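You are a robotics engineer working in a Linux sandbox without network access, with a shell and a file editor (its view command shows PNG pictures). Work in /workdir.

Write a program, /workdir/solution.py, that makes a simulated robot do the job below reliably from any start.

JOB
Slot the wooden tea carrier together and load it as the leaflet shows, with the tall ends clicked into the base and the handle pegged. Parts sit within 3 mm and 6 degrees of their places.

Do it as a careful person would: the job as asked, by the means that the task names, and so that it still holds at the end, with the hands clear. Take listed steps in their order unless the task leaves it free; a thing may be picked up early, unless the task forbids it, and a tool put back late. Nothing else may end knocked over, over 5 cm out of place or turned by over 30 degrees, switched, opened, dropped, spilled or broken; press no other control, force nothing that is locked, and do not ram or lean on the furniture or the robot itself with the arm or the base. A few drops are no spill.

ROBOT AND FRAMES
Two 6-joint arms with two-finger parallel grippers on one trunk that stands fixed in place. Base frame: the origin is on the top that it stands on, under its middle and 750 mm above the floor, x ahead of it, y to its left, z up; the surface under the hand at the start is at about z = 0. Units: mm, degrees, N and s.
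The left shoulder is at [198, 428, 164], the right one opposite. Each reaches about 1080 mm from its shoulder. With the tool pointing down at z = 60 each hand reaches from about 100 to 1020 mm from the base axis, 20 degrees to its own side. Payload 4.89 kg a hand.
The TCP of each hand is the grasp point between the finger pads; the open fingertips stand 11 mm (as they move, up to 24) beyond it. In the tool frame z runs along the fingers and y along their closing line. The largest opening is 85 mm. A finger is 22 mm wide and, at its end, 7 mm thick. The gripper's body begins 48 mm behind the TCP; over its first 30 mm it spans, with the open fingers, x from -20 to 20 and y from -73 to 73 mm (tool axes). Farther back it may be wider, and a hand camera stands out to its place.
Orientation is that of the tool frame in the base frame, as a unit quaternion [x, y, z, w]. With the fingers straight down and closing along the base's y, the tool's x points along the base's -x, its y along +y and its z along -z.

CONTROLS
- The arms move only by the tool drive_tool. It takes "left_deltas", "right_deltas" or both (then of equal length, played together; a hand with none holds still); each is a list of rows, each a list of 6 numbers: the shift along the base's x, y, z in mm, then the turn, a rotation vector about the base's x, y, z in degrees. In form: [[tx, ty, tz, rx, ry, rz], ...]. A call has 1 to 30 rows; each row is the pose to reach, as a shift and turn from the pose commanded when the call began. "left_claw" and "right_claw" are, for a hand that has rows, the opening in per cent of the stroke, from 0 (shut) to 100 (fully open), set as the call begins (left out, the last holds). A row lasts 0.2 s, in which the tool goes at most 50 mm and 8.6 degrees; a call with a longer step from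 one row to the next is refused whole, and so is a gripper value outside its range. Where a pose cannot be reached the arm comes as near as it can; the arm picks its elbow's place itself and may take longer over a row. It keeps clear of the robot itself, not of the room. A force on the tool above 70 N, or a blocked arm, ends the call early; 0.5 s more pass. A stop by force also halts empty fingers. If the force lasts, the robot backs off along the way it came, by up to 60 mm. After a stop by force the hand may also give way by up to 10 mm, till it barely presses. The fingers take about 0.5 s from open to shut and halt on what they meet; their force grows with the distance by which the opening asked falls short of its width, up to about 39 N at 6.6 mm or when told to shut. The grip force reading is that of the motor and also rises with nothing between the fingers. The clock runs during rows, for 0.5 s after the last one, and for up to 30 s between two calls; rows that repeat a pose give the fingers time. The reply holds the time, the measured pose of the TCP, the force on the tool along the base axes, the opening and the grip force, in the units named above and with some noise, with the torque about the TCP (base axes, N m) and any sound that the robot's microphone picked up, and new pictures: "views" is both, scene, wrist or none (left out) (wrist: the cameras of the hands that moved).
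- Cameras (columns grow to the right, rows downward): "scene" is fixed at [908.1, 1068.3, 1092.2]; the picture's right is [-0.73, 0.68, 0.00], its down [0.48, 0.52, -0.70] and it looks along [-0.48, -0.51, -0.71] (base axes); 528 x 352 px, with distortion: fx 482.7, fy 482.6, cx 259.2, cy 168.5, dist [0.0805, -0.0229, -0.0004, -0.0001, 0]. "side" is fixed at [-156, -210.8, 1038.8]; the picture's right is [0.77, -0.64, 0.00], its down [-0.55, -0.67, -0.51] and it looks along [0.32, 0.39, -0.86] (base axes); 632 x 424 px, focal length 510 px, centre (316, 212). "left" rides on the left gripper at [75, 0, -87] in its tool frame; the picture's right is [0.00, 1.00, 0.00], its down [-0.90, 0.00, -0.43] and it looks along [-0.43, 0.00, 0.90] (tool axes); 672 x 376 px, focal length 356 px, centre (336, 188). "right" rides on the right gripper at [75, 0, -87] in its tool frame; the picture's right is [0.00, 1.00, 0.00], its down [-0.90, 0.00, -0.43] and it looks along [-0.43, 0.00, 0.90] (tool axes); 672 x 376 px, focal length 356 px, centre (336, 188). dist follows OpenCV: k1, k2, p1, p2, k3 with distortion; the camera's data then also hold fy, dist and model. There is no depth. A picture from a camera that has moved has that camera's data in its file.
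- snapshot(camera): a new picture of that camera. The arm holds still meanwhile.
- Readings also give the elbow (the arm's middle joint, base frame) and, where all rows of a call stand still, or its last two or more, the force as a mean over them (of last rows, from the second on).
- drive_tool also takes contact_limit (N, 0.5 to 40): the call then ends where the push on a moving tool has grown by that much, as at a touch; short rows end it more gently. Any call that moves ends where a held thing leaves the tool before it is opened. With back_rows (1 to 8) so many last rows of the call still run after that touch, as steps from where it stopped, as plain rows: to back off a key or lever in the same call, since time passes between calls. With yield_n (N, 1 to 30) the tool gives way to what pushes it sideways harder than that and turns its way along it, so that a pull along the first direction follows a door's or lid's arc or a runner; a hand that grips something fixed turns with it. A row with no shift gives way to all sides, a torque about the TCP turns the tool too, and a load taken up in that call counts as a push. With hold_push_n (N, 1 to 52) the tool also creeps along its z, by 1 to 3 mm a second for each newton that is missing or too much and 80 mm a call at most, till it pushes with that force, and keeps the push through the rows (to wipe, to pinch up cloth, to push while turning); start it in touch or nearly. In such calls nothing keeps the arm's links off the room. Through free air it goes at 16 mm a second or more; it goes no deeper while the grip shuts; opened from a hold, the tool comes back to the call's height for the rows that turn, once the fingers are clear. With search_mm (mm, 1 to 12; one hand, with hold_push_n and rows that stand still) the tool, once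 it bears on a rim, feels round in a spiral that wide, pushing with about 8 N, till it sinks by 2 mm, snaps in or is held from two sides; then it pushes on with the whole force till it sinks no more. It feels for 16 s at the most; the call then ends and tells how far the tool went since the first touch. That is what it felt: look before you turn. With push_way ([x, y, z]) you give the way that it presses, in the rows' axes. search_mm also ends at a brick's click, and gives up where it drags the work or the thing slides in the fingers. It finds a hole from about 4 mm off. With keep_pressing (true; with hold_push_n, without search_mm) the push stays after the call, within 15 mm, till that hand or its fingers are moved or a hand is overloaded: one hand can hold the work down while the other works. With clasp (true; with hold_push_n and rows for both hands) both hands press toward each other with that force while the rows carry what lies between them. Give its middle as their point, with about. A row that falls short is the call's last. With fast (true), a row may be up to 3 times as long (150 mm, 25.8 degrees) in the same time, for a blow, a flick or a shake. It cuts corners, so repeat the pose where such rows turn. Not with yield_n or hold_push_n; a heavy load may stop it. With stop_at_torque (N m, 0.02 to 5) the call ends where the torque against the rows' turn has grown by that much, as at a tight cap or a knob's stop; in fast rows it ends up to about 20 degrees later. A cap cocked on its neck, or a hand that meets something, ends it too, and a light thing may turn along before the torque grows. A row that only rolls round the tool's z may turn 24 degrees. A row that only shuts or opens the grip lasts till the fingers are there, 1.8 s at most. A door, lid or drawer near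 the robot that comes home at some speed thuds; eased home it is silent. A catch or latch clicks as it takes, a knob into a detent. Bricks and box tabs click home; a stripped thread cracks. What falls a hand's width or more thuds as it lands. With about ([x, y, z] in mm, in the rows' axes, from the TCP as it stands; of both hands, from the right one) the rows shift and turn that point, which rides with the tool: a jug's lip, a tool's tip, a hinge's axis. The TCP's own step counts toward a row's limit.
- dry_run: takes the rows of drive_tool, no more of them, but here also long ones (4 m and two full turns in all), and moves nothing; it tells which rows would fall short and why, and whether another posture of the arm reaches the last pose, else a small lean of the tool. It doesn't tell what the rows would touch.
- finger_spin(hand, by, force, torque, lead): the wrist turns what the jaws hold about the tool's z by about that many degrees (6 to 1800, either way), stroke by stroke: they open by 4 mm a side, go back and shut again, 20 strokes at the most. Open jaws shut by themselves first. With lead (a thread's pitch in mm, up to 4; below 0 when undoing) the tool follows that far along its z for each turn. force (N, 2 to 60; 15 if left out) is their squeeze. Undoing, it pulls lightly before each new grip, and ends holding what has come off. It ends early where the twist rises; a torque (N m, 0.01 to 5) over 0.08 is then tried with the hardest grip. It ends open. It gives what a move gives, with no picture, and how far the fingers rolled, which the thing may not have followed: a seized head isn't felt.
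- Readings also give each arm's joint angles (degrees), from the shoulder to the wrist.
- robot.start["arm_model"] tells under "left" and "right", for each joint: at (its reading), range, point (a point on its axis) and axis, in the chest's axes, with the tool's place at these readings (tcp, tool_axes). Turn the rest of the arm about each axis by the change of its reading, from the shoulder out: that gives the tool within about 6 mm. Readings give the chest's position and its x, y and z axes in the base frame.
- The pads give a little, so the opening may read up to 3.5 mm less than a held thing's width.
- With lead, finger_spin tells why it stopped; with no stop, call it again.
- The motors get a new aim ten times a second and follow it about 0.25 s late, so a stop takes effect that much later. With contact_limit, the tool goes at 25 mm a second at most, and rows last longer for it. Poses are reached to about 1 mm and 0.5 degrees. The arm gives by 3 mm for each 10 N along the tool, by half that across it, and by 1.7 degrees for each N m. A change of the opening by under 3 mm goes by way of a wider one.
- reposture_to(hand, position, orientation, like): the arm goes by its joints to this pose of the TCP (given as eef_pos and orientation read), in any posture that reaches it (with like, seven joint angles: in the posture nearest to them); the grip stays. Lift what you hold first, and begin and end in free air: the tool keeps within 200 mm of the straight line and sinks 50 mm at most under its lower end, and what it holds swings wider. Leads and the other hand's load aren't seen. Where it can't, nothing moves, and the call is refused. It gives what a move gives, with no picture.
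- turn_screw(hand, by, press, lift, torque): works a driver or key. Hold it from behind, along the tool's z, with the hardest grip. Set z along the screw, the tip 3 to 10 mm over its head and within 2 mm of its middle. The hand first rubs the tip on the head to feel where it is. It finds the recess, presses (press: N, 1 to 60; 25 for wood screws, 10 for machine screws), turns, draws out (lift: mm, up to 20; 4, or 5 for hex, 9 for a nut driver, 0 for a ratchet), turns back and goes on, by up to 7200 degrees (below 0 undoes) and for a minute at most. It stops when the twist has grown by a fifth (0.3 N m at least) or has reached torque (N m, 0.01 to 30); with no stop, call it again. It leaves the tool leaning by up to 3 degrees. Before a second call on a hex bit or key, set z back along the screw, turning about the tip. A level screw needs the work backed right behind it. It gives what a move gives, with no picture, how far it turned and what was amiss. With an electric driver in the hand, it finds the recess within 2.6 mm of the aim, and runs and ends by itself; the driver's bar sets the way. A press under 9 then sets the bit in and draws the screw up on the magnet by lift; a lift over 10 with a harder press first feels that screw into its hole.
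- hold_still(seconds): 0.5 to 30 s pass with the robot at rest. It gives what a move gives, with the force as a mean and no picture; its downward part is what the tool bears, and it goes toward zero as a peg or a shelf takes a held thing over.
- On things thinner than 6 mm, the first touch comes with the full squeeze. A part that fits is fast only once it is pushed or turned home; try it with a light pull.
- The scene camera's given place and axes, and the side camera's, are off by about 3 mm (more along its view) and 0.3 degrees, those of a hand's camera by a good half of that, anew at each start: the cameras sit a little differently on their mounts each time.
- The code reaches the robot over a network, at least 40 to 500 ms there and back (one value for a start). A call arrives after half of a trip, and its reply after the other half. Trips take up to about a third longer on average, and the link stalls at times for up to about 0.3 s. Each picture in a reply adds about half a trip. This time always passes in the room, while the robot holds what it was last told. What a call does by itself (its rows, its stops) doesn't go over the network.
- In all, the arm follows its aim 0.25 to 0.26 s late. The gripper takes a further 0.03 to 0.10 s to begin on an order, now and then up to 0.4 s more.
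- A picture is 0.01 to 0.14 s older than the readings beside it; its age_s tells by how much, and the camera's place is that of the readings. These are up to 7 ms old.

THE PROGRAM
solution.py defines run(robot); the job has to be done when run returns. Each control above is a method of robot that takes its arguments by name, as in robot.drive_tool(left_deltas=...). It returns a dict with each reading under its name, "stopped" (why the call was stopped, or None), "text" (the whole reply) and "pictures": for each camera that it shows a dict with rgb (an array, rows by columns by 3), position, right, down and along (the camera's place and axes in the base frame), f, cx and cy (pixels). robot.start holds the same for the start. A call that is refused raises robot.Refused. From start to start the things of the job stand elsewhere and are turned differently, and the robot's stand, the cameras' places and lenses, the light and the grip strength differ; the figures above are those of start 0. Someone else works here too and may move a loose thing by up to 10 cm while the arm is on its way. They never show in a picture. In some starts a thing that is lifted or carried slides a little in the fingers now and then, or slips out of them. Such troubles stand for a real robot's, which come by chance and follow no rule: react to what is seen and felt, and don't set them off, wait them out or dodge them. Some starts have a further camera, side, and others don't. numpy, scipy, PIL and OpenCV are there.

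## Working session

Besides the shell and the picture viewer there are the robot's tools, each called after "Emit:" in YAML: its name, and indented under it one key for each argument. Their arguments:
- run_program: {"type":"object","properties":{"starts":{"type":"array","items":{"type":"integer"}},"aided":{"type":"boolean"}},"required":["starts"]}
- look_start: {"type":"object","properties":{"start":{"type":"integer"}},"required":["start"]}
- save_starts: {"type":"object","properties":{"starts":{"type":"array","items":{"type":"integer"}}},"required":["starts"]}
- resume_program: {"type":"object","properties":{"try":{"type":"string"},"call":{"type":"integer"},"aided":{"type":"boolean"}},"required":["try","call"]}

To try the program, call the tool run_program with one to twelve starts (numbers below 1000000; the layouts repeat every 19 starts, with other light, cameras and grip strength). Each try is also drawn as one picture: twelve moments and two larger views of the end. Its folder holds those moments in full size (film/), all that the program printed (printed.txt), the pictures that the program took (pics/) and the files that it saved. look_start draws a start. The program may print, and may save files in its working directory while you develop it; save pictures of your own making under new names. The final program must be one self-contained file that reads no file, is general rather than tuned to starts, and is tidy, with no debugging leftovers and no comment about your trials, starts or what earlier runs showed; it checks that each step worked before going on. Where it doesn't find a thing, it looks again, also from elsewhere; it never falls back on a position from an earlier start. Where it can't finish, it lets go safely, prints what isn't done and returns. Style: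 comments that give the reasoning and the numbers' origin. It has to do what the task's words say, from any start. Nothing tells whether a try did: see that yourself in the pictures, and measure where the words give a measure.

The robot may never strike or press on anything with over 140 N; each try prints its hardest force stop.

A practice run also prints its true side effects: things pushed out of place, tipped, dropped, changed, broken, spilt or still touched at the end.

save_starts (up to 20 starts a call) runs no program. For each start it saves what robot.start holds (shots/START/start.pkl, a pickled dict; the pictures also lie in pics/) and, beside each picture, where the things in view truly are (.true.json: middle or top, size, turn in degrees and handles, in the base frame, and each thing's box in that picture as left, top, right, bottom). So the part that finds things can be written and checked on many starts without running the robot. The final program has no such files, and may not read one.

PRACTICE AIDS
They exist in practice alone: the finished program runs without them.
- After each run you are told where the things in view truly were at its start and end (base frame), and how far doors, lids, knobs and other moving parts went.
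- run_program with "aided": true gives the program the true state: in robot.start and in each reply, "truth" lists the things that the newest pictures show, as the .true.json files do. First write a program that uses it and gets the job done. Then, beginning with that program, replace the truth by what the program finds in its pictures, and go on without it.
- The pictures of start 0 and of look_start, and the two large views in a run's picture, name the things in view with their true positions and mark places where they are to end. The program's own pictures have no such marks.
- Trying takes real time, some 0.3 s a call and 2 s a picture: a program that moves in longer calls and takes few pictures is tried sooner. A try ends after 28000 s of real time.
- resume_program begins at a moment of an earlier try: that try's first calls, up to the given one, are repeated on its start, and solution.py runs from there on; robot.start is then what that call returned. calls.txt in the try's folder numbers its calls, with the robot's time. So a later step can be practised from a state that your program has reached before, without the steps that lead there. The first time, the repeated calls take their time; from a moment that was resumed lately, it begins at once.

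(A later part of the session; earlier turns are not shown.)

Emit:
run_program:
  starts: [135,136,137,138,139,140,141,142,143,144,145,146]

```text
start 135: the program ran to its end; ended at 1877 s after 966 calls; force stops 0; side effects: none; picture: runs/040_start135/film.png
truly, at the start (base frame, mm): grooved base middle [323.0, 100.0, 9.0], turned -25.0 degrees; cross board middle [355.0, 372.0, 31.0], turned -89.0 degrees; cross board middle [356.0, 332.0, 31.0], turned -89.0 degrees; centre board middle [373.0, -220.0, 26.0], turned -88.0 degrees; side rail middle [413.0, -218.0, 26.0], turned -88.0 degrees; side rail middle [452.0, -217.0, 26.0], turned -88.0 degrees; handle bar middle [330.0, 555.0, 31.0], turned 10.0 degrees; locking peg middle [163.0, 320.0, 25.0], turned 167.0 degrees; locking peg middle [496.0, 349.0, 25.0], turned -51.0 degrees; flowered tea cup middle [96.0, -75.0, 34.0], turned -42.0 degrees; flowered tea cup middle [102.0, 130.0, 34.0], turned -59.0 degrees; flowered tea cup middle [224.0, -170.0, 34.0], turned -85.0 degrees; flowered tea cup middle [582.0, -254.0, 34.0], turned 132.0 degrees; steel creamer middle [-21.0, -222.0, 37.0], turned -143.0 degrees; blue sugar pot middle [201.0, -333.0, 29.0], turned 59.0 degrees; blue pot lid middle [14.0, 253.0, 14.0], turned 159.0 degrees
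truly, at the end (base frame, mm): grooved base middle [323.0, 99.0, 9.0], turned -25.0 degrees; cross board middle [288.0, 115.0, 34.0], turned -25.0 degrees; cross board middle [357.0, 83.0, 34.0], turned -25.0 degrees; centre board middle [323.0, 99.0, 39.0], turned -25.0 degrees; side rail middle [292.0, 32.0, 39.0], turned -25.0 degrees; side rail middle [354.0, 166.0, 39.0], turned -25.0 degrees; handle bar middle [323.0, 99.0, 122.0], turned 155.0 degrees; locking peg middle [206.0, 154.0, 130.0], turned -128.0 degrees; locking peg middle [441.0, 44.0, 130.0], turned -90.0 degrees; flowered tea cup middle [239.0, 98.0, 52.0], turned -9.0 degrees; flowered tea cup middle [270.0, 164.0, 52.0], turned -114.0 degrees; flowered tea cup middle [407.0, 100.0, 52.0], turned -78.0 degrees; flowered tea cup middle [377.0, 33.0, 52.0], turned -178.0 degrees; steel creamer middle [308.0, 65.0, 55.0], turned -26.0 degrees; blue sugar pot middle [337.0, 132.0, 47.0], turned 107.0 degrees; blue pot lid middle [338.0, 132.0, 83.0], turned -146.0 degrees
Trouble: the tall end does not go into its place.
Trouble: the tall end slipped out of the right hand.
Trouble: the tall end is nowhere to be seen.
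The tall end is handed over.
The tall end is in its place.
The tall end is in its place.
The cross board is in its place.
The cross board is in its place.
The centre board is in its place.
The side rail is in its place.
The side rail is in its place.
The handle bar is in its place.
The peg is in its place.
The peg is in its place.
The cup is in its place.
Trouble: the cup slipped out of the left hand.
The cup is in its place.
The cup is in its place.
The cup is in its place.
The sugar pot is in its place.
The creamer is in its place.
The lid is in its place.
The carrier is assembled and loaded.

start 136: the program ran to its end; ended at 1236 s after 720 calls; force stops 0; side effects: none; picture: runs/040_start136/film.png
truly, at the start (base frame, mm): grooved base middle [314.0, 90.0, 9.0], turned -88.0 degrees; cross board middle [358.0, 371.0, 31.0], turned -79.0 degrees; cross board middle [365.0, 332.0, 31.0], turned -79.0 degrees; centre board middle [397.0, -207.0, 26.0], turned -86.0 degrees; side rail middle [437.0, -204.0, 26.0], turned -86.0 degrees; side rail middle [477.0, -201.0, 26.0], turned -86.0 degrees; handle bar middle [429.0, 524.0, 31.0], turned -1.0 degrees; locking peg middle [85.0, 258.0, 25.0], turned 144.0 degrees; locking peg middle [251.0, 613.0, 25.0], turned 105.0 degrees; flowered tea cup middle [223.0, -93.0, 34.0], turned -89.0 degrees; flowered tea cup middle [151.0, 20.0, 34.0], turned -177.0 degrees; flowered tea cup middle [306.0, -295.0, 34.0], turned -7.0 degrees; flowered tea cup middle [89.0, -113.0, 34.0], turned -20.0 degrees; steel creamer middle [275.0, -176.0, 37.0], turned -162.0 degrees; blue sugar pot middle [206.0, -280.0, 29.0], turned 157.0 degrees; blue pot lid middle [126.0, 195.0, 14.0], turned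 56.0 degrees
truly, at the end (base frame, mm): grooved base middle [311.0, 91.0, 9.0], turned -89.0 degrees; cross board middle [312.0, 53.0, 34.0], turned 91.0 degrees; cross board middle [311.0, 130.0, 34.0], turned 91.0 degrees; centre board middle [312.0, 91.0, 39.0], turned -89.0 degrees; side rail middle [237.0, 91.0, 39.0], turned -89.0 degrees; side rail middle [386.0, 93.0, 39.0], turned -89.0 degrees; handle bar middle [311.0, 91.0, 122.0], turned -89.0 degrees; locking peg middle [309.0, 221.0, 130.0], turned 25.0 degrees; locking peg middle [314.0, -38.0, 130.0], turned -14.0 degrees; flowered tea cup middle [349.0, 16.0, 52.0], turned -147.0 degrees; flowered tea cup middle [347.0, 168.0, 52.0], turned 128.0 degrees; flowered tea cup middle [276.0, 15.0, 52.0], turned 38.0 degrees; flowered tea cup middle [273.0, 167.0, 52.0], turned -20.0 degrees; steel creamer middle [274.0, 91.0, 55.0], turned -89.0 degrees; blue sugar pot middle [349.0, 91.0, 47.0], turned 128.0 degrees; blue pot lid middle [349.0, 90.0, 83.0], turned 42.0 degrees
The tall end is in its place.
The tall end is in its place.
The cross board is in its place.
The cross board is in its place.
The centre board is in its place.
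The side rail is in its place.
The side rail is in its place.
The handle bar is in its place.
The peg is in its place.
The peg is in its place.
The cup is in its place.
The cup is in its place.
The cup is in its place.
The cup is in its place.
The sugar pot is in its place.
The creamer is in its place.
The lid is in its place.
The carrier is assembled and loaded.

start 137: the program ran to its end; ended at 1234 s after 707 calls; force stops 0; side effects: none; picture: runs/040_start137/film.png
truly, at the start (base frame, mm): grooved base middle [326.0, 105.0, 9.0], turned -77.0 degrees; cross board middle [337.0, 386.0, 31.0], turned -91.0 degrees; cross board middle [336.0, 346.0, 31.0], turned -91.0 degrees; centre board middle [380.0, -205.0, 26.0], turned -90.0 degrees; side rail middle [420.0, -205.0, 26.0], turned -90.0 degrees; side rail middle [460.0, -205.0, 26.0], turned -90.0 degrees; handle bar middle [299.0, 561.0, 31.0], turned -8.0 degrees; locking peg middle [526.0, 339.0, 25.0], turned -69.0 degrees; locking peg middle [130.0, 168.0, 25.0], turned -147.0 degrees; flowered tea cup middle [177.0, -163.0, 34.0], turned 167.0 degrees; flowered tea cup middle [89.0, 80.0, 34.0], turned 112.0 degrees; flowered tea cup middle [272.0, -168.0, 34.0], turned 19.0 degrees; flowered tea cup middle [261.0, -402.0, 34.0], turned 49.0 degrees; steel creamer middle [177.0, -312.0, 37.0], turned -79.0 degrees; blue sugar pot middle [566.0, -257.0, 29.0], turned 58.0 degrees; blue pot lid middle [15.0, 267.0, 14.0], turned -133.0 degrees
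truly, at the end (base frame, mm): grooved base middle [324.0, 103.0, 9.0], turned -77.0 degrees; cross board middle [315.0, 140.0, 34.0], turned -77.0 degrees; cross board middle [332.0, 66.0, 34.0], turned -77.0 degrees; centre board middle [324.0, 104.0, 39.0], turned -77.0 degrees; side rail middle [251.0, 86.0, 39.0], turned -77.0 degrees; side rail middle [396.0, 120.0, 39.0], turned -77.0 degrees; handle bar middle [325.0, 103.0, 122.0], turned -77.0 degrees; locking peg middle [354.0, -23.0, 130.0], turned -122.0 degrees; locking peg middle [296.0, 230.0, 130.0], turned -136.0 degrees; flowered tea cup middle [343.0, 187.0, 52.0], turned -150.0 degrees; flowered tea cup middle [305.0, 21.0, 52.0], turned 91.0 degrees; flowered tea cup middle [377.0, 38.0, 52.0], turned -13.0 degrees; flowered tea cup middle [270.0, 170.0, 52.0], turned 151.0 degrees; steel creamer middle [287.0, 95.0, 55.0], turned -76.0 degrees; blue sugar pot middle [360.0, 112.0, 47.0], turned 117.0 degrees; blue pot lid middle [360.0, 111.0, 83.0], turned -166.0 degrees
The tall end is in its place.
The tall end is in its place.
The cross board is in its place.
The cross board is in its place.
The centre board is in its place.
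The side rail is in its place.
The side rail is in its place.
The handle bar is in its place.
The peg is in its place.
The peg is in its place.
The cup is in its place.
The cup is in its place.
The cup is in its place.
The cup is in its place.
The sugar pot is in its place.
The creamer is in its place.
The lid is in its place.
The carrier is assembled and loaded.

start 138: the program ran to its end; ended at 1241 s after 651 calls; force stops 0; side effects: none; picture: runs/040_start138/film.png
truly, at the start (base frame, mm): grooved base middle [341.0, -7.0, 9.0], turned 83.0 degrees; cross board middle [368.0, 271.0, 31.0], turned -101.0 degrees; cross board middle [360.0, 232.0, 31.0], turned -101.0 degrees; centre board middle [347.0, -313.0, 26.0], turned -86.0 degrees; side rail middle [387.0, -310.0, 26.0], turned -86.0 degrees; side rail middle [427.0, -307.0, 26.0], turned -86.0 degrees; handle bar middle [350.0, 450.0, 31.0], turned 10.0 degrees; locking peg middle [221.0, 275.0, 25.0], turned -125.0 degrees; locking peg middle [134.0, 231.0, 25.0], turned 142.0 degrees; flowered tea cup middle [108.0, -188.0, 34.0], turned 53.0 degrees; flowered tea cup middle [227.0, -320.0, 34.0], turned 66.0 degrees; flowered tea cup middle [107.0, -99.0, 34.0], turned 82.0 degrees; flowered tea cup middle [242.0, -430.0, 34.0], turned -131.0 degrees; steel creamer middle [586.0, -328.0, 37.0], turned 82.0 degrees; blue sugar pot middle [112.0, -301.0, 29.0], turned 178.0 degrees; blue pot lid middle [111.0, 83.0, 14.0], turned -76.0 degrees
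truly, at the end (base frame, mm): grooved base middle [344.0, -8.0, 9.0], turned 81.0 degrees; cross board middle [338.0, -45.0, 34.0], turned -99.0 degrees; cross board middle [350.0, 30.0, 34.0], turned -99.0 degrees; centre board middle [345.0, -7.0, 39.0], turned -99.0 degrees; side rail middle [271.0, 4.0, 39.0], turned -99.0 degrees; side rail middle [417.0, -20.0, 39.0], turned -99.0 degrees; handle bar middle [344.0, -6.0, 122.0], turned 81.0 degrees; locking peg middle [363.0, 122.0, 130.0], turned 135.0 degrees; locking peg middle [324.0, -135.0, 130.0], turned 119.0 degrees; flowered tea cup middle [394.0, 61.0, 52.0], turned 92.0 degrees; flowered tea cup middle [319.0, 73.0, 52.0], turned 147.0 degrees; flowered tea cup middle [369.0, -89.0, 52.0], turned 72.0 degrees; flowered tea cup middle [297.0, -77.0, 52.0], turned 11.0 degrees; steel creamer middle [309.0, -2.0, 55.0], turned -98.0 degrees; blue sugar pot middle [380.0, -14.0, 47.0], turned 139.0 degrees; blue pot lid middle [380.0, -14.0, 83.0], turned -101.0 degrees
The tall end is in its place.
The tall end is in its place.
The cross board is in its place.
The cross board is in its place.
The centre board is in its place.
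The side rail is in its place.
The side rail is in its place.
The handle bar is in its place.
The peg is in its place.
The peg is in its place.
The cup is in its place.
The cup is in its place.
The cup is in its place.
The cup is in its place.
The sugar pot is in its place.
The creamer is in its place.
The lid is in its place.
The carrier is assembled and loaded.

start 139: the program ran to its end; ended at 1200 s after 717 calls; force stops 0; side effects: none; picture: runs/040_start139/film.png
truly, at the start (base frame, mm): grooved base middle [377.0, -11.0, 9.0], turned 88.0 degrees; cross board middle [371.0, 278.0, 31.0], turned -82.0 degrees; cross board middle [376.0, 239.0, 31.0], turned -82.0 degrees; centre board middle [338.0, -327.0, 26.0], turned -90.0 degrees; side rail middle [378.0, -327.0, 26.0], turned -90.0 degrees; side rail middle [418.0, -327.0, 26.0], turned -90.0 degrees; handle bar middle [325.0, 420.0, 31.0], turned 0.0 degrees; locking peg middle [168.0, 48.0, 25.0], turned -142.0 degrees; locking peg middle [410.0, 492.0, 25.0], turned 170.0 degrees; flowered tea cup middle [9.0, -257.0, 34.0], turned -106.0 degrees; flowered tea cup middle [68.0, -140.0, 34.0], turned -42.0 degrees; flowered tea cup middle [203.0, -69.0, 34.0], turned -94.0 degrees; flowered tea cup middle [236.0, -261.0, 34.0], turned -142.0 degrees; steel creamer middle [126.0, -278.0, 37.0], turned 73.0 degrees; blue sugar pot middle [228.0, -536.0, 29.0], turned 155.0 degrees; blue pot lid middle [108.0, 267.0, 14.0], turned -45.0 degrees
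truly, at the end (base frame, mm): grooved base middle [375.0, -10.0, 9.0], turned 88.0 degrees; cross board middle [376.0, 28.0, 34.0], turned -92.0 degrees; cross board middle [374.0, -48.0, 34.0], turned -92.0 degrees; centre board middle [375.0, -11.0, 39.0], turned -92.0 degrees; side rail middle [301.0, -7.0, 39.0], turned -92.0 degrees; side rail middle [449.0, -13.0, 39.0], turned -92.0 degrees; handle bar middle [375.0, -10.0, 122.0], turned 88.0 degrees; locking peg middle [379.0, 119.0, 130.0], turned -104.0 degrees; locking peg middle [371.0, -140.0, 130.0], turned 93.0 degrees; flowered tea cup middle [341.0, 68.0, 52.0], turned -47.0 degrees; flowered tea cup middle [409.0, -87.0, 52.0], turned -33.0 degrees; flowered tea cup middle [415.0, 65.0, 52.0], turned -111.0 degrees; flowered tea cup middle [336.0, -84.0, 52.0], turned -158.0 degrees; steel creamer middle [338.0, -9.0, 55.0], turned -94.0 degrees; blue sugar pot middle [412.0, -11.0, 47.0], turned 153.0 degrees; blue pot lid middle [412.0, -11.0, 83.0], turned -19.0 degrees
The tall end is in its place.
The tall end is in its place.
The cross board is in its place.
The cross board is in its place.
The centre board is in its place.
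The side rail is in its place.
The side rail is in its place.
The handle bar is in its place.
The peg is in its place.
The peg is in its place.
The cup is in its place.
The cup is in its place.
The cup is in its place.
The cup is in its place.
The sugar pot is in its place.
The creamer is in its place.
The lid is in its place.
The carrier is assembled and loaded.

start 140: the program ran to its end; ended at 1250 s after 662 calls; force stops 0; side effects: none; picture: runs/040_start140/film.png
truly, at the start (base frame, mm): grooved base middle [295.0, 186.0, 9.0], turned -91.0 degrees; cross board middle [322.0, 469.0, 31.0], turned -99.0 degrees; cross board middle [315.0, 430.0, 31.0], turned -99.0 degrees; centre board middle [392.0, -115.0, 26.0], turned -90.0 degrees; side rail middle [432.0, -115.0, 26.0], turned -90.0 degrees; side rail middle [472.0, -115.0, 26.0], turned -90.0 degrees; handle bar middle [317.0, 616.0, 31.0], turned 0.0 degrees; locking peg middle [256.0, 724.0, 25.0], turned -50.0 degrees; locking peg middle [434.0, 662.0, 25.0], turned -23.0 degrees; flowered tea cup middle [115.0, 134.0, 34.0], turned -180.0 degrees; flowered tea cup middle [460.0, 95.0, 34.0], turned -8.0 degrees; flowered tea cup middle [450.0, 208.0, 34.0], turned -117.0 degrees; flowered tea cup middle [258.0, -10.0, 34.0], turned -118.0 degrees; steel creamer middle [116.0, -202.0, 37.0], turned 141.0 degrees; blue sugar pot middle [311.0, -228.0, 29.0], turned -29.0 degrees; blue pot lid middle [144.0, 256.0, 14.0], turned 98.0 degrees
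truly, at the end (base frame, mm): grooved base middle [294.0, 182.0, 9.0], turned -92.0 degrees; cross board middle [295.0, 221.0, 34.0], turned -92.0 degrees; cross board middle [292.0, 145.0, 34.0], turned -92.0 degrees; centre board middle [294.0, 183.0, 39.0], turned -92.0 degrees; side rail middle [220.0, 185.0, 39.0], turned -92.0 degrees; side rail middle [368.0, 180.0, 39.0], turned -92.0 degrees; handle bar middle [294.0, 181.0, 122.0], turned -92.0 degrees; locking peg middle [299.0, 311.0, 130.0], turned -158.0 degrees; locking peg middle [289.0, 52.0, 130.0], turned -40.0 degrees; flowered tea cup middle [333.0, 258.0, 52.0], turned -168.0 degrees; flowered tea cup middle [260.0, 260.0, 52.0], turned 6.0 degrees; flowered tea cup middle [327.0, 106.0, 52.0], turned -136.0 degrees; flowered tea cup middle [253.0, 108.0, 52.0], turned -18.0 degrees; steel creamer middle [257.0, 183.0, 55.0], turned -92.0 degrees; blue sugar pot middle [330.0, 181.0, 47.0], turned -2.0 degrees; blue pot lid middle [330.0, 180.0, 83.0], turned 155.0 degrees
The tall end is in its place.
The tall end is in its place.
The cross board is in its place.
The cross board is in its place.
The centre board is in its place.
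The side rail is in its place.
The side rail is in its place.
The handle bar is in its place.
The peg is in its place.
The peg is in its place.
The cup is in its place.
The cup is in its place.
The cup is in its place.
The cup is in its place.
The sugar pot is in its place.
The creamer is in its place.
The lid is in its place.
The carrier is assembled and loaded.

start 141: the program ran to its end; ended at 1524 s after 846 calls; force stops 0; side effects: none; picture: runs/040_start141/film.png
truly, at the start (base frame, mm): grooved base middle [179.0, 215.0, 9.0], turned 178.0 degrees; cross board middle [345.0, 475.0, 31.0], turned -90.0 degrees; cross board middle [345.0, 435.0, 31.0], turned -90.0 degrees; centre board middle [378.0, -152.0, 26.0], turned -89.0 degrees; side rail middle [418.0, -151.0, 26.0], turned -89.0 degrees; side rail middle [458.0, -150.0, 26.0], turned -89.0 degrees; handle bar middle [392.0, 656.0, 31.0], turned -1.0 degrees; locking peg middle [218.0, 370.0, 25.0], turned -175.0 degrees; locking peg middle [495.0, 562.0, 7.0], turned 3.0 degrees; flowered tea cup middle [370.0, 92.0, 34.0], turned -152.0 degrees; flowered tea cup middle [296.0, -143.0, 34.0], turned -90.0 degrees; flowered tea cup middle [165.0, -67.0, 34.0], turned -44.0 degrees; flowered tea cup middle [563.0, -85.0, 34.0], turned 73.0 degrees; steel creamer middle [114.0, 35.0, 37.0], turned -170.0 degrees; blue sugar pot middle [202.0, -236.0, 29.0], turned 46.0 degrees; blue pot lid middle [378.0, 311.0, 14.0], turned -53.0 degrees
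truly, at the end (base frame, mm): grooved base middle [91.0, 167.0, 9.0], turned 178.0 degrees; cross board middle [129.0, 166.0, 34.0], turned 178.0 degrees; cross board middle [53.0, 168.0, 34.0], turned 178.0 degrees; centre board middle [91.0, 167.0, 39.0], turned 178.0 degrees; side rail middle [93.0, 241.0, 39.0], turned -2.0 degrees; side rail middle [89.0, 93.0, 39.0], turned -2.0 degrees; handle bar middle [91.0, 167.0, 122.0], turned -1.0 degrees; locking peg middle [221.0, 164.0, 130.0], turned 110.0 degrees; locking peg middle [-40.0, 169.0, 130.0], turned 117.0 degrees; flowered tea cup middle [15.0, 205.0, 52.0], turned -16.0 degrees; flowered tea cup middle [15.0, 132.0, 52.0], turned -61.0 degrees; flowered tea cup middle [168.0, 203.0, 52.0], turned -61.0 degrees; flowered tea cup middle [166.0, 129.0, 52.0], turned 56.0 degrees; steel creamer middle [90.0, 131.0, 55.0], turned -1.0 degrees; blue sugar pot middle [92.0, 204.0, 47.0], turned 26.0 degrees; blue pot lid middle [92.0, 204.0, 83.0], turned -114.0 degrees
The tall end is in its place.
The carrier is drawn to where the arms have room.
The tall end is in its place.
The cross board is in its place.
The cross board is in its place.
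The centre board is in its place.
The side rail is in its place.
The side rail is in its place.
The handle bar is in its place.
The peg is in its place.
The peg is in its place.
The cup is in its place.
The cup is in its place.
The cup is in its place.
The cup is in its place.
The sugar pot is in its place.
The creamer is in its place.
The lid is in its place.
The carrier is assembled and loaded.

start 142: the program ran to its end; ended at 1648 s after 983 calls; force stops 0; side effects: none; picture: runs/040_start142/film.png
truly, at the start (base frame, mm): grooved base middle [293.0, 81.0, 9.0], turned -6.0 degrees; cross board middle [381.0, 387.0, 31.0], turned -91.0 degrees; cross board middle [380.0, 347.0, 31.0], turned -91.0 degrees; centre board middle [372.0, -206.0, 26.0], turned -95.0 degrees; side rail middle [412.0, -209.0, 26.0], turned -95.0 degrees; side rail middle [451.0, -213.0, 26.0], turned -95.0 degrees; handle bar middle [340.0, 527.0, 31.0], turned -1.0 degrees; locking peg middle [166.0, 220.0, 25.0], turned -71.0 degrees; locking peg middle [473.0, 575.0, 25.0], turned 99.0 degrees; flowered tea cup middle [194.0, -100.0, 34.0], turned 99.0 degrees; flowered tea cup middle [137.0, -236.0, 34.0], turned 69.0 degrees; flowered tea cup middle [291.0, -123.0, 34.0], turned -4.0 degrees; flowered tea cup middle [638.0, -206.0, 34.0], turned -180.0 degrees; steel creamer middle [232.0, -230.0, 37.0], turned 176.0 degrees; blue sugar pot middle [225.0, -318.0, 29.0], turned -85.0 degrees; blue pot lid middle [79.0, 228.0, 14.0], turned -24.0 degrees
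truly, at the end (base frame, mm): grooved base middle [292.0, 71.0, 9.0], turned -5.0 degrees; cross board middle [330.0, 68.0, 34.0], turned 175.0 degrees; cross board middle [255.0, 75.0, 34.0], turned 175.0 degrees; centre board middle [293.0, 72.0, 39.0], turned -5.0 degrees; side rail middle [286.0, -2.0, 39.0], turned -5.0 degrees; side rail middle [298.0, 145.0, 39.0], turned -5.0 degrees; handle bar middle [293.0, 71.0, 122.0], turned 175.0 degrees; locking peg middle [423.0, 60.0, 130.0], turned -165.0 degrees; locking peg middle [164.0, 82.0, 130.0], turned -18.0 degrees; flowered tea cup middle [218.0, 115.0, 52.0], turned -177.0 degrees; flowered tea cup middle [365.0, 27.0, 52.0], turned 107.0 degrees; flowered tea cup middle [371.0, 102.0, 52.0], turned 40.0 degrees; flowered tea cup middle [214.0, 42.0, 52.0], turned 124.0 degrees; steel creamer middle [288.0, 35.0, 55.0], turned -6.0 degrees; blue sugar pot middle [295.0, 107.0, 47.0], turned -55.0 degrees; blue pot lid middle [295.0, 108.0, 83.0], turned -58.0 degrees
The tall end is in its place.
The tall end is in its place.
The cross board is in its place.
The cross board is in its place.
The centre board is in its place.
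The side rail is in its place.
The side rail is in its place.
The handle bar is in its place.
The peg is in its place.
The peg is in its place.
The cup is in its place.
The cup is in its place.
The cup is in its place.
The cup is in its place.
The sugar pot is in its place.
Trouble: the creamer slipped out of the right hand.
Trouble: the creamer slipped out of the left hand.
Trouble: the creamer slipped out of the left hand.
The creamer is in its place.
The lid is in its place.
The carrier is assembled and loaded.

start 143: the program ran to its end; ended at 1235 s after 745 calls; force stops 0; side effects: none; picture: runs/040_start143/film.png
truly, at the start (base frame, mm): grooved base middle [295.0, 200.0, 9.0], turned -90.0 degrees; cross board middle [324.0, 464.0, 31.0], turned -82.0 degrees; cross board middle [329.0, 424.0, 31.0], turned -82.0 degrees; centre board middle [382.0, -97.0, 26.0], turned -83.0 degrees; side rail middle [422.0, -92.0, 26.0], turned -83.0 degrees; side rail middle [462.0, -87.0, 26.0], turned -83.0 degrees; handle bar middle [337.0, 619.0, 31.0], turned 0.0 degrees; locking peg middle [246.0, 710.0, 25.0], turned 108.0 degrees; locking peg middle [296.0, 684.0, 25.0], turned -20.0 degrees; flowered tea cup middle [82.0, 86.0, 34.0], turned -173.0 degrees; flowered tea cup middle [104.0, -72.0, 34.0], turned -58.0 degrees; flowered tea cup middle [79.0, 189.0, 34.0], turned 166.0 degrees; flowered tea cup middle [284.0, -63.0, 34.0], turned 18.0 degrees; steel creamer middle [142.0, -210.0, 37.0], turned 103.0 degrees; blue sugar pot middle [443.0, 185.0, 29.0], turned -17.0 degrees; blue pot lid middle [64.0, 303.0, 14.0], turned 79.0 degrees
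truly, at the end (base frame, mm): grooved base middle [293.0, 199.0, 9.0], turned -90.0 degrees; cross board middle [293.0, 161.0, 34.0], turned -90.0 degrees; cross board middle [293.0, 237.0, 34.0], turned -90.0 degrees; centre board middle [292.0, 199.0, 39.0], turned -90.0 degrees; side rail middle [219.0, 199.0, 39.0], turned -90.0 degrees; side rail middle [367.0, 199.0, 39.0], turned -90.0 degrees; handle bar middle [292.0, 200.0, 122.0], turned -90.0 degrees; locking peg middle [292.0, 70.0, 130.0], turned 44.0 degrees; locking peg middle [293.0, 330.0, 130.0], turned -136.0 degrees; flowered tea cup middle [330.0, 123.0, 52.0], turned -72.0 degrees; flowered tea cup middle [256.0, 123.0, 52.0], turned 45.0 degrees; flowered tea cup middle [330.0, 275.0, 52.0], turned -133.0 degrees; flowered tea cup middle [257.0, 275.0, 52.0], turned 45.0 degrees; steel creamer middle [256.0, 199.0, 55.0], turned -89.0 degrees; blue sugar pot middle [331.0, 199.0, 47.0], turned -3.0 degrees; blue pot lid middle [331.0, 199.0, 83.0], turned 159.0 degrees
The tall end is in its place.
The tall end is in its place.
The cross board is in its place.
The cross board is in its place.
The centre board is in its place.
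The side rail is in its place.
Trouble: the side rail slipped out of the right hand.
The side rail is in its place.
The handle bar is in its place.
The peg is in its place.
The peg is in its place.
The cup is in its place.
The cup is in its place.
The cup is in its place.
The cup is in its place.
The sugar pot is in its place.
The creamer is in its place.
Trouble: the lid slipped out of the left hand.
The lid is in its place.
The carrier is assembled and loaded.

start 144: the program ran to its end; ended at 1268 s after 744 calls; force stops 0; side effects: none; picture: runs/040_start144/film.png
truly, at the start (base frame, mm): grooved base middle [175.0, 143.0, 9.0], turned 98.0 degrees; cross board middle [313.0, 410.0, 31.0], turned -93.0 degrees; cross board middle [311.0, 370.0, 31.0], turned -93.0 degrees; centre board middle [342.0, -157.0, 26.0], turned -96.0 degrees; side rail middle [382.0, -161.0, 26.0], turned -96.0 degrees; side rail middle [421.0, -166.0, 26.0], turned -96.0 degrees; handle bar middle [328.0, 566.0, 31.0], turned 1.0 degrees; locking peg middle [103.0, 524.0, 25.0], turned 63.0 degrees; locking peg middle [270.0, 620.0, 25.0], turned -176.0 degrees; flowered tea cup middle [-10.0, -110.0, 34.0], turned -111.0 degrees; flowered tea cup middle [241.0, -64.0, 34.0], turned -86.0 degrees; flowered tea cup middle [365.0, 69.0, 34.0], turned 47.0 degrees; flowered tea cup middle [152.0, -154.0, 34.0], turned -100.0 degrees; steel creamer middle [117.0, -276.0, 37.0], turned 156.0 degrees; blue sugar pot middle [204.0, -293.0, 29.0], turned -104.0 degrees; blue pot lid middle [-67.0, 222.0, 14.0], turned 83.0 degrees
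truly, at the end (base frame, mm): grooved base middle [190.0, 129.0, 9.0], turned 59.0 degrees; cross board middle [170.0, 96.0, 34.0], turned -121.0 degrees; cross board middle [210.0, 161.0, 34.0], turned -121.0 degrees; centre board middle [190.0, 128.0, 39.0], turned 59.0 degrees; side rail middle [254.0, 90.0, 39.0], turned -121.0 degrees; side rail middle [127.0, 167.0, 39.0], turned -121.0 degrees; handle bar middle [191.0, 129.0, 122.0], turned 59.0 degrees; locking peg middle [123.0, 18.0, 130.0], turned -108.0 degrees; locking peg middle [258.0, 240.0, 130.0], turned 104.0 degrees; flowered tea cup middle [198.0, 213.0, 52.0], turned -146.0 degrees; flowered tea cup middle [260.0, 175.0, 52.0], turned -39.0 degrees; flowered tea cup middle [182.0, 45.0, 52.0], turned 89.0 degrees; flowered tea cup middle [119.0, 84.0, 52.0], turned -41.0 degrees; steel creamer middle [159.0, 149.0, 55.0], turned -122.0 degrees; blue sugar pot middle [222.0, 111.0, 47.0], turned -120.0 degrees; blue pot lid middle [222.0, 111.0, 83.0], turned -22.0 degrees
The tall end is in its place.
The carrier is drawn to where the arms have room.
The tall end is in its place.
The cross board is in its place.
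The cross board is in its place.
The centre board is in its place.
The side rail is in its place.
The side rail is in its place.
The handle bar is in its place.
The peg is in its place.
The peg is in its place.
Trouble: the cup slipped out of the left hand.
The cup is in its place.
The cup is in its place.
The cup is in its place.
Trouble: the cup is not where it was.
The cup is in its place.
The sugar pot is in its place.
The creamer is in its place.
The lid is in its place.
The carrier is assembled and loaded.

start 145: the program ran to its end; ended at 1442 s after 783 calls; force stops 0; side effects: none; picture: runs/040_start145/film.png
truly, at the start (base frame, mm): grooved base middle [350.0, 216.0, 9.0], turned 96.0 degrees; cross board middle [345.0, 475.0, 31.0], turned -90.0 degrees; cross board middle [345.0, 435.0, 31.0], turned -90.0 degrees; centre board middle [379.0, -133.0, 26.0], turned -91.0 degrees; side rail middle [419.0, -134.0, 26.0], turned -91.0 degrees; side rail middle [459.0, -135.0, 26.0], turned -91.0 degrees; handle bar middle [279.0, 637.0, 31.0], turned -4.0 degrees; locking peg middle [181.0, 333.0, 25.0], turned -102.0 degrees; locking peg middle [468.0, 549.0, 25.0], turned -80.0 degrees; flowered tea cup middle [109.0, 284.0, 34.0], turned -128.0 degrees; flowered tea cup middle [125.0, -98.0, 34.0], turned -12.0 degrees; flowered tea cup middle [189.0, 179.0, 34.0], turned -177.0 degrees; flowered tea cup middle [165.0, 66.0, 34.0], turned -132.0 degrees; steel creamer middle [78.0, -194.0, 37.0], turned 29.0 degrees; blue sugar pot middle [278.0, -104.0, 29.0], turned 85.0 degrees; blue pot lid middle [61.0, 160.0, 14.0], turned -44.0 degrees
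truly, at the end (base frame, mm): grooved base middle [348.0, 217.0, 9.0], turned 96.0 degrees; cross board middle [352.0, 179.0, 34.0], turned -84.0 degrees; cross board middle [344.0, 255.0, 34.0], turned -84.0 degrees; centre board middle [348.0, 217.0, 39.0], turned -85.0 degrees; side rail middle [275.0, 209.0, 39.0], turned -84.0 degrees; side rail middle [422.0, 224.0, 39.0], turned -84.0 degrees; handle bar middle [347.0, 216.0, 122.0], turned -84.0 degrees; locking peg middle [334.0, 345.0, 130.0], turned -142.0 degrees; locking peg middle [360.0, 87.0, 130.0], turned -134.0 degrees; flowered tea cup middle [378.0, 297.0, 52.0], turned 163.0 degrees; flowered tea cup middle [319.0, 138.0, 52.0], turned 26.0 degrees; flowered tea cup middle [392.0, 145.0, 52.0], turned 133.0 degrees; flowered tea cup middle [304.0, 288.0, 52.0], turned -141.0 degrees; steel creamer middle [311.0, 213.0, 55.0], turned -84.0 degrees; blue sugar pot middle [384.0, 220.0, 47.0], turned 91.0 degrees; blue pot lid middle [385.0, 220.0, 83.0], turned -38.0 degrees
The tall end is in its place.
The tall end is in its place.
The cross board is in its place.
The cross board is in its place.
The centre board is in its place.
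The side rail is in its place.
The side rail is in its place.
The handle bar is in its place.
The peg is in its place.
The peg is in its place.
The cup is in its place.
The cup is in its place.
The cup is in its place.
The cup is in its place.
The sugar pot is in its place.
The creamer is in its place.
The lid is in its place.
The carrier is assembled and loaded.

start 146: the program ran to its end; ended at 1264 s after 408 calls; force stops 0; side effects: none; picture: runs/040_start146/film.png
truly, at the start (base frame, mm): grooved base middle [265.0, 52.0, 9.0], turned 11.0 degrees; cross board middle [334.0, 303.0, 31.0], turned -94.0 degrees; cross board middle [331.0, 263.0, 31.0], turned -94.0 degrees; centre board middle [339.0, -225.0, 26.0], turned -95.0 degrees; side rail middle [379.0, -228.0, 26.0], turned -95.0 degrees; side rail middle [419.0, -232.0, 26.0], turned -95.0 degrees; handle bar middle [269.0, 499.0, 31.0], turned -19.0 degrees; locking peg middle [-3.0, 281.0, 25.0], turned 106.0 degrees; locking peg middle [40.0, 67.0, 25.0], turned 89.0 degrees; flowered tea cup middle [57.0, -84.0, 34.0], turned 92.0 degrees; flowered tea cup middle [79.0, -172.0, 34.0], turned -165.0 degrees; flowered tea cup middle [-63.0, -265.0, 34.0], turned -92.0 degrees; flowered tea cup middle [256.0, -278.0, 34.0], turned 57.0 degrees; steel creamer middle [236.0, -395.0, 37.0], turned 95.0 degrees; blue sugar pot middle [135.0, -265.0, 29.0], turned -89.0 degrees; blue pot lid middle [-45.0, 178.0, 14.0], turned -77.0 degrees
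truly, at the end (base frame, mm): grooved base middle [234.0, 90.0, 9.0], turned -1.0 degrees; cross board middle [272.0, 88.0, 34.0], turned 179.0 degrees; cross board middle [196.0, 90.0, 34.0], turned -1.0 degrees; centre board middle [234.0, 89.0, 39.0], turned -1.0 degrees; side rail middle [233.0, 16.0, 39.0], turned -1.0 degrees; side rail middle [236.0, 163.0, 39.0], turned -1.0 degrees; handle bar middle [233.0, 89.0, 122.0], turned 179.0 degrees; locking peg middle [104.0, 92.0, 130.0], turned -180.0 degrees; locking peg middle [40.0, 67.0, 25.0], turned 89.0 degrees; flowered tea cup middle [57.0, -84.0, 34.0], turned 92.0 degrees; flowered tea cup middle [79.0, -172.0, 34.0], turned -165.0 degrees; flowered tea cup middle [-63.0, -265.0, 34.0], turned -92.0 degrees; flowered tea cup middle [256.0, -278.0, 34.0], turned 57.0 degrees; steel creamer middle [236.0, -395.0, 37.0], turned 95.0 degrees; blue sugar pot middle [135.0, -265.0, 29.0], turned -89.0 degrees; blue pot lid middle [-45.0, 178.0, 14.0], turned -77.0 degrees
The tall end is in its place.
The carrier is drawn to where the arms have room.
The tall end is in its place.
The cross board is in its place.
The cross board is in its place.
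The centre board is in its place.
The side rail is in its place.
The side rail is in its place.
Trouble: no free way for the left hand to [-185.   96.  190.].
Trouble: no free way for the left hand to [-185.   96.  190.].
Trouble: no free way for the left hand to [-186.   96.  190.].
The handle bar is in its place.
The peg is in its place.
Trouble: no hand can bring the peg to its place as it is seen.
Trouble: no hand can bring the peg to its place as it is seen.
Trouble: no hand can bring the peg to its place as it is seen.
Trouble: no hand can bring the peg to its place as it is seen.
Trouble: no hand can bring the peg to its place as it is seen.
Trouble: no hand can bring the peg to its place as it is seen.
Trouble: no hand can bring the peg to its place as it is seen.
Trouble: no hand can bring the peg to its place as it is seen.
Trouble: no hand can bring the peg to its place as it is seen.
Trouble: no hand can bring the peg to its place as it is seen.
Trouble: no hand can bring the peg to its place as it is seen.
Trouble: no hand can bring the peg to its place as it is seen.
Trouble: no hand can bring the peg to its place as it is seen.
Giving up: the work does not get on.
Not done: peg not in its place, cup not in its place, cup not in its place, cup not in its place, cup not in its place, sugar pot not in its place, creamer not in its place, lid not in its place.
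```

View /workdir/runs/040_start146/film.png

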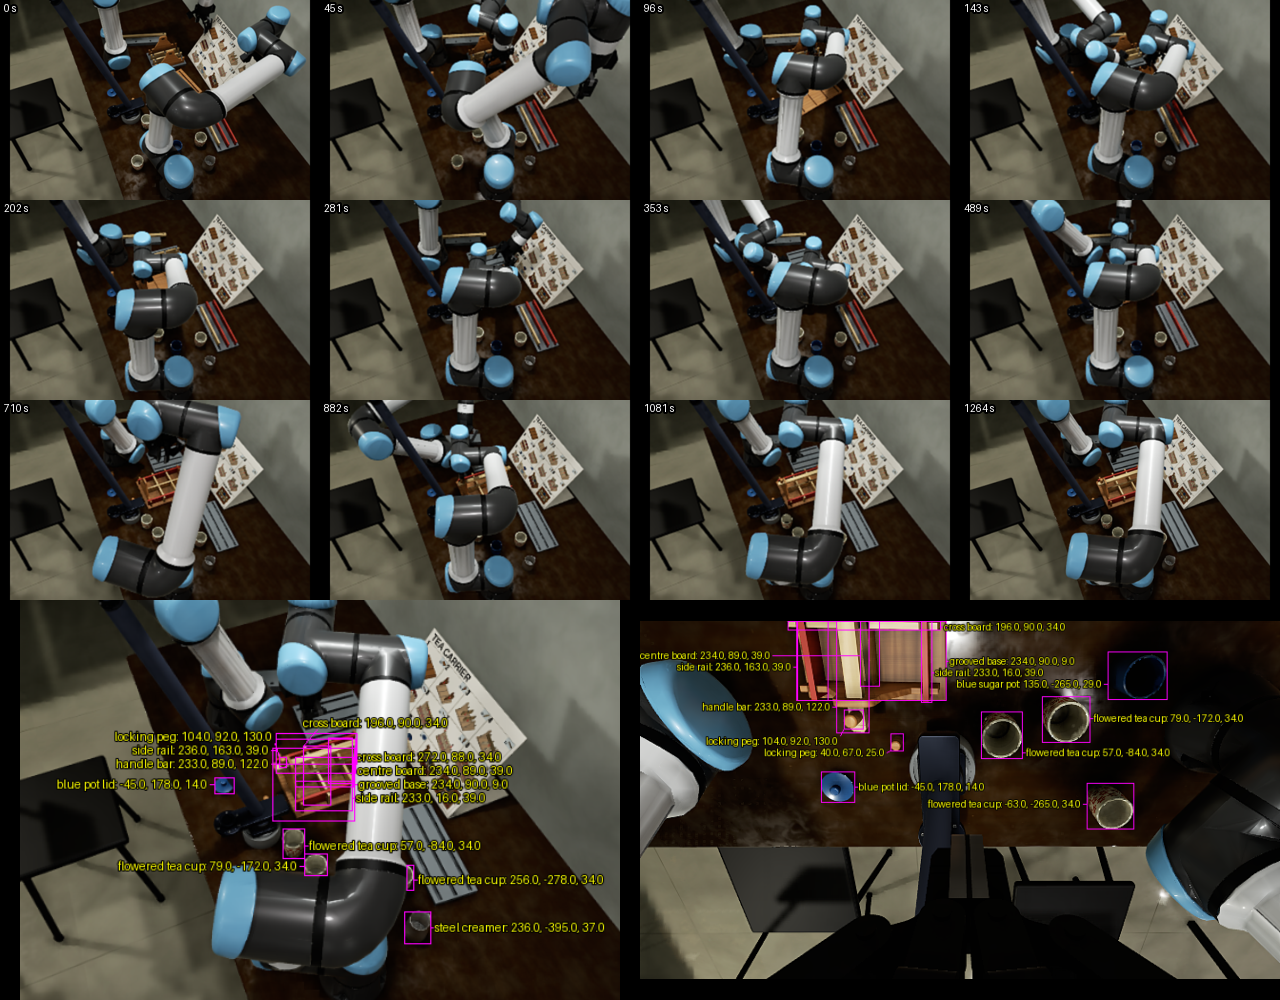

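```bash
cd /workdir; cat dev/tol.py; ls runs/040_start146 runs/040_start146/film; cat dev/kall.sh; head -c 1500 dev/k8.py
```

```text
"""stdin: one line a start: number, then base x y yaw; cross x y x y; centre x y; rails x y x y; bar x y; pegs x y x y; cups 4*(x y); creamer x y yaw; pot x y; lid x y"""
import sys, numpy as np
from scipy.optimize import minimize
for line in sys.stdin:
    v = [float(w) for w in line.replace(';', ' ').replace(',', ' ').split()]
    if not v: continue
    n, bx, by, yaw, *v = v
    cyaw = v.pop(26); P = np.array(v).reshape(-1, 2)
    ideal = np.array([(38,0)]*2 + [(0,0)] + [(0,74)]*2 + [(0,0)] + [(130,0)]*2 + [(76,37)]*4 + [(0,37)]*3, float)
    def off(p):
        a = np.radians(p[2]); R = np.array([[np.cos(a), np.sin(a)], [-np.sin(a), np.cos(a)]])
        L = (P - p[:2]) @ R.T
        return L - ideal * np.sign(L)
    # the rounded yaw of the base is refined by the boards and the pegs, which have little play
    p = minimize(lambda p: np.sum(off(p)[[0,1,3,4]]**2) + np.sum(off(p)[6:8,1]**2) + np.sum((p - (bx,by,yaw))**2), (bx,by,yaw)).x
    e = np.linalg.norm(off(p), axis=1)
    print(int(n), 'boards %.1f bar %.1f pegs %.1f cups' % (e[:5].max(), e[5], e[6:8].max()), e[8:12].round(1), 'creamer %.1f/%.0f deg pot %.1f lid %.1f' % (e[12], (cyaw - p[2] + 90) % 180 - 90, e[13], e[14]))
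runs/040_start146:
calls.txt
film
film.png
pics
printed.txt
solution.py

runs/040_start146/film:
00_0s.png
01_45s.png
02_96s.png
03_143s.png
04_202s.png
05_281s.png
06_353s.png
07_489s.png
08_710s.png
09_882s.png
10_1081s.png
11_1264s.png
#!/bin/bash
# kinematic job on the given layouts, two at a time
cd /workdir; printf '%s\n' "$@" | OMP_NUM_THREADS=1 xargs -P2 -I{} sh -c 'timeout ${TMO:-200} python3 dev/k1.py {} 2>&1 | tail -3 | sed "s/ (T\[[^]]*\])//g" | cut -c1-900 || true'
"k8.py FROM TO: the kinematic job on layouts in which some loose things have been moved by up to 10 cm"
import sys; a,b=map(int,sys.argv[1:3]); __name__='lib'; exec(open('/workdir/dev/k1.py').read())
PATIENCE=2
def shuffled(n,seed):
    r=np.random.default_rng(seed); T=layout(n%19)
    for t in T:
        if t is t.group[0]:
            d=pose(*r.normal(0,1,2))
            for u in t.group: u.pose=d@u.pose
    for t in T:
        if t.shape.round and r.random()<0.35:
            old=t.pose
            for _ in range(50):
                t.pose=moved(old,pose(yaw=r.uniform(0,360))[:3,0]*r.uniform(30,100))
                if -70<t.middle[0]<660 and gaps_to([o for o in T+KEEP_OUT if o is not t],t.balls[None])[0]>12 and min(norm(t.middle[:2]-h) for h in HUBS)>135: break
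            else: t.pose=old
    return T
def survey(s):
    global HUBS
    HUBS=[a.hub[:2] for a in s.rig.arms]; s.rig.things=shuffled(n,n)
    for a in s.rig.arms: s.rig.line(a,moved(a.tool,(420-a.tool[2,3])*Z))
Eyes.survey=survey
_fin=Job.finish
def finish(s):
    if s.to_do():
        ids={id(v):k for k,v in globals().items() if isinstance(v,(type,Shape,Thing))}; ids[id(s.rig.robot)]='ROBOT'
        class P(pickle.Pickler):
            def persistent_id(s,o): return ids.get(id(o))
        os.makedirs(f'/workdir/runs/k8_start{n}',exist_ok=True); P(open(f'/workdir/runs/k8_start{n}/state_0.pkl','wb')).dump((s,None))
    _fin(s)
Job.finish=finish
import os
for n in range(a,b):
    rb=KinRobot(n%19); out=[]; t0=ti
```

```bash
cd /workdir
python3 dev/tol.py <<'E'
135 323 99 -25; 288 115 357 83; 323 99; 292 32 354 166; 323 99; 206 154 441 44; 239 98 270 164 407 100 377 33; 308 65 -26; 337 132; 338 132
136 311 91 -89; 312 53 311 130; 312 91; 237 91 386 93; 311 91; 309 221 314 -38; 349 16 347 168 276 15 273 167; 274 91 -89; 349 91; 349 90
137 324 103 -77; 315 140 332 66; 324 104; 251 86 396 120; 325 103; 354 -23 296 230; 343 187 305 21 377 38 270 170; 287 95 -76; 360 112; 360 111
138 344 -8 81; 338 -45 350 30; 345 -7; 271 4 417 -20; 344 -6; 363 122 324 -135; 394 61 319 73 369 -89 297 -77; 309 -2 -98; 380 -14; 380 -14
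139 375 -10 88; 376 28 374 -48; 375 -11; 301 -7 449 -13; 375 -10; 379 119 371 -140; 341 68 409 -87 415 65 336 -84; 338 -9 -94; 412 -11; 412 -11
140 294 182 -92; 295 221 292 145; 294 183; 220 185 368 180; 294 181; 299 311 289 52; 333 258 260 260 327 106 253 108; 257 183 -92; 330 181; 330 180
141 91 167 178; 129 166 53 168; 91 167; 93 241 89 93; 91 167; 221 164 -40 169; 15 205 15 132 168 203 166 129; 90 131 -1; 92 204; 92 204
142 292 71 -5; 330 68 255 75; 293 72; 286 -2 298 145; 293 71; 423 60 164 82; 218 115 365 27 371 102 214 42; 288 35 -6; 295 107; 295 108
143 293 199 -90; 293 161 293 237; 292 199; 219 199 367 199; 292 200; 292 70 293 330; 330 123 256 123 330 275 257 275; 256 199 -89; 331 199; 331 199
144 190 129 59; 170 96 210 161; 190 128; 254 90 127 167; 191 129; 123 18 258 240; 198 213 260 175 182 45 119 84; 159 149 -122; 222 111; 222 111
145 348 217 96; 352 179 344 255; 348 217; 275 209 422 224; 347 216; 334 345 360 87; 378 297 319 138 392 145 304 288; 311 213 -84; 384 220; 385 220
E
cat dev/k1.py; cat runs/040_start146/calls.txt | tail -30 | cut -c1-150; for n in 13 32 51 70 89 108 127; do ls -d runs/*_start$n 2>/dev/null | tail -1; done
```

```text
135 boards 0.5 bar 0.2 pegs 1.0 cups [0.8 0.8 0.6 1. ] creamer 1.0/-1 deg pot 1.6 lid 0.8
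136 boards 0.8 bar 0.7 pegs 0.6 cups [0.8 0.3 0.2 0.1] creamer 0.4/-0 deg pot 1.4 lid 2.3
137 boards 1.0 bar 1.0 pegs 1.2 cups [1.5 0.3 0.7 1.5] creamer 1.0/1 deg pot 0.6 lid 0.4
138 boards 1.4 bar 1.8 pegs 1.5 cups [2.1 0.1 0.5 1.4] creamer 1.8/1 deg pot 0.7 lid 0.7
139 boards 1.0 bar 0.0 pegs 1.0 cups [0.9 0.5 0.6 0.9] creamer 0.2/-2 deg pot 0.2 lid 0.2
140 boards 0.6 bar 1.6 pegs 1.5 cups [1.1 0.3 1.2 1.1] creamer 1.0/0 deg pot 0.9 lid 1.5
141 boards 0.4 bar 0.1 pegs 1.3 cups [1.  0.9 0.9 0.8] creamer 1.2/0 deg pot 0.2 lid 0.2
142 boards 1.1 bar 0.9 pegs 1.4 cups [1.6 1.  0.2 1.3] creamer 1.2/-1 deg pot 1.2 lid 0.4
143 boards 0.9 bar 1.3 pegs 1.1 cups [0.3 0.3 0.1 1. ] creamer 0.2/1 deg pot 1.1 lid 1.1
144 boards 0.6 bar 0.9 pegs 0.6 cups [0.3 1.5 0.7 1.1] creamer 1.3/-1 deg pot 1.6 lid 1.6
145 boards 0.8 bar 1.1 pegs 1.3 cups [1.4 0.7 0.3 0.9] creamer 0.0/0 deg pot 0.8 lid 0.6
"whole job on the kinematic stand-in, with seeing and feeling left out"
import warnings; warnings.simplefilter('ignore')
exec(open('/workdir/dev/vt.py').read()); exec(open('/workdir/dev/fake.py').read())
def look(s,arm):
    s.robot.pics+=1
    return Sight(arm,s.rig.other(arm),arm.tool,arm.q,s.robot.start['pictures'][arm.name])
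Eyes.look=look; Eyes.confirm=lambda *a,**k: True
def fit(*a,**k): pass
def support(*a,**k): return 1
Hands.measure=lambda *a,**k: None
def lower(s,plan): s.rig.clicks+=plan.thing.shape is TALL_END; s.rig.line(plan.arm,plan.putting()[0].poses[-1]); return True
Hands.lower=lower; Hands.slide=lambda s,p: lower(s,p); Hands.peg=lambda s,p: lower(s,p); Hands.peg_top=lambda *a: 0
Job.inspect=lambda s: setattr(s,"inspected",True); Job.error_of=lambda *a: 0
_grasp=Hands.grasp
def grasp(s,plan,r):
    s.rig.robot.width=plan.grip.width
    lean=np.degrees(np.arccos(-plan.grasp[2,2]))
    out.append(f'{plan.thing.name[:3]}:{plan.arm.name[0]}'+(f'{lean:.0f}' if lean>1 else '')+('>?' if plan.place is None else '>T' if plan.place.host is GROUND else '')+(f'>{pp(inv(plan.thing.pose)@plan.place.pose)[[0,1,3]].round()}' if plan.place and plan.thing.group[0].shape is BASE else ''))
    return _grasp(s,plan,r)
Hands.grasp=grasp
_watch=Hands.watch
def watch(s,plan,**a):
    v=_watch(s,plan,**a)
    if v and a: out.append('(T%s)'%(inv(plan.thing.pose)@v[0].camera)[:3,3].round())
    if not v: out.append('(noview%s)'%('T' if a else ''))
    return v
Hands.watch=watch
def survey(s):
    s.rig.things=layout(n)
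    for a in s.rig.arms: s.rig.line(a,moved(a.tool,(420-a.tool[2,3])*Z))
Eyes.survey=survey
_print=print
def print(*a,**k):
    if not a[0].startswith('The'): out.append('<<'+a[0]+'>>')
PATIENCE=1
if __name__=='__main__':
  for n in map(int,sys.argv[1:]):
    rb=KinRobot(n); out=[]; t0=time.time(); run(rb)
    _print(n,f'{time.time()-t0:.0f}s calls {rb.calls} rows {rb.rows} pics {rb.pics}',' '.join(out),flush=True)
379 867.0 s drive_tool
380 868.4 s drive_tool
381 869.7 s drive_tool
382 872.2 s drive_tool
383 874.8 s drive_tool
384 876.1 s drive_tool
385 878.2 s drive_tool
386 879.4 s drive_tool
387 880.7 s drive_tool
388 881.8 s drive_tool
389 884.3 s drive_tool
390 885.5 s drive_tool
391 885.9 s snapshot
392 886.6 s snapshot
393 892.0 s drive_tool
394 893.9 s drive_tool
395 894.5 s snapshot
396 927.0 s drive_tool
397 927.4 s snapshot
398 958.0 s snapshot
399 988.6 s snapshot
400 1019.2 s snapshot
401 1049.8 s snapshot
402 1080.5 s snapshot
403 1111.1 s snapshot
404 1141.7 s snapshot
405 1172.4 s snapshot
406 1203.0 s snapshot
407 1233.6 s snapshot
408 1264.1 s snapshot
runs/010_start13
runs/033_start70
runs/036_start89
runs/037_start108
runs/039_start127
```

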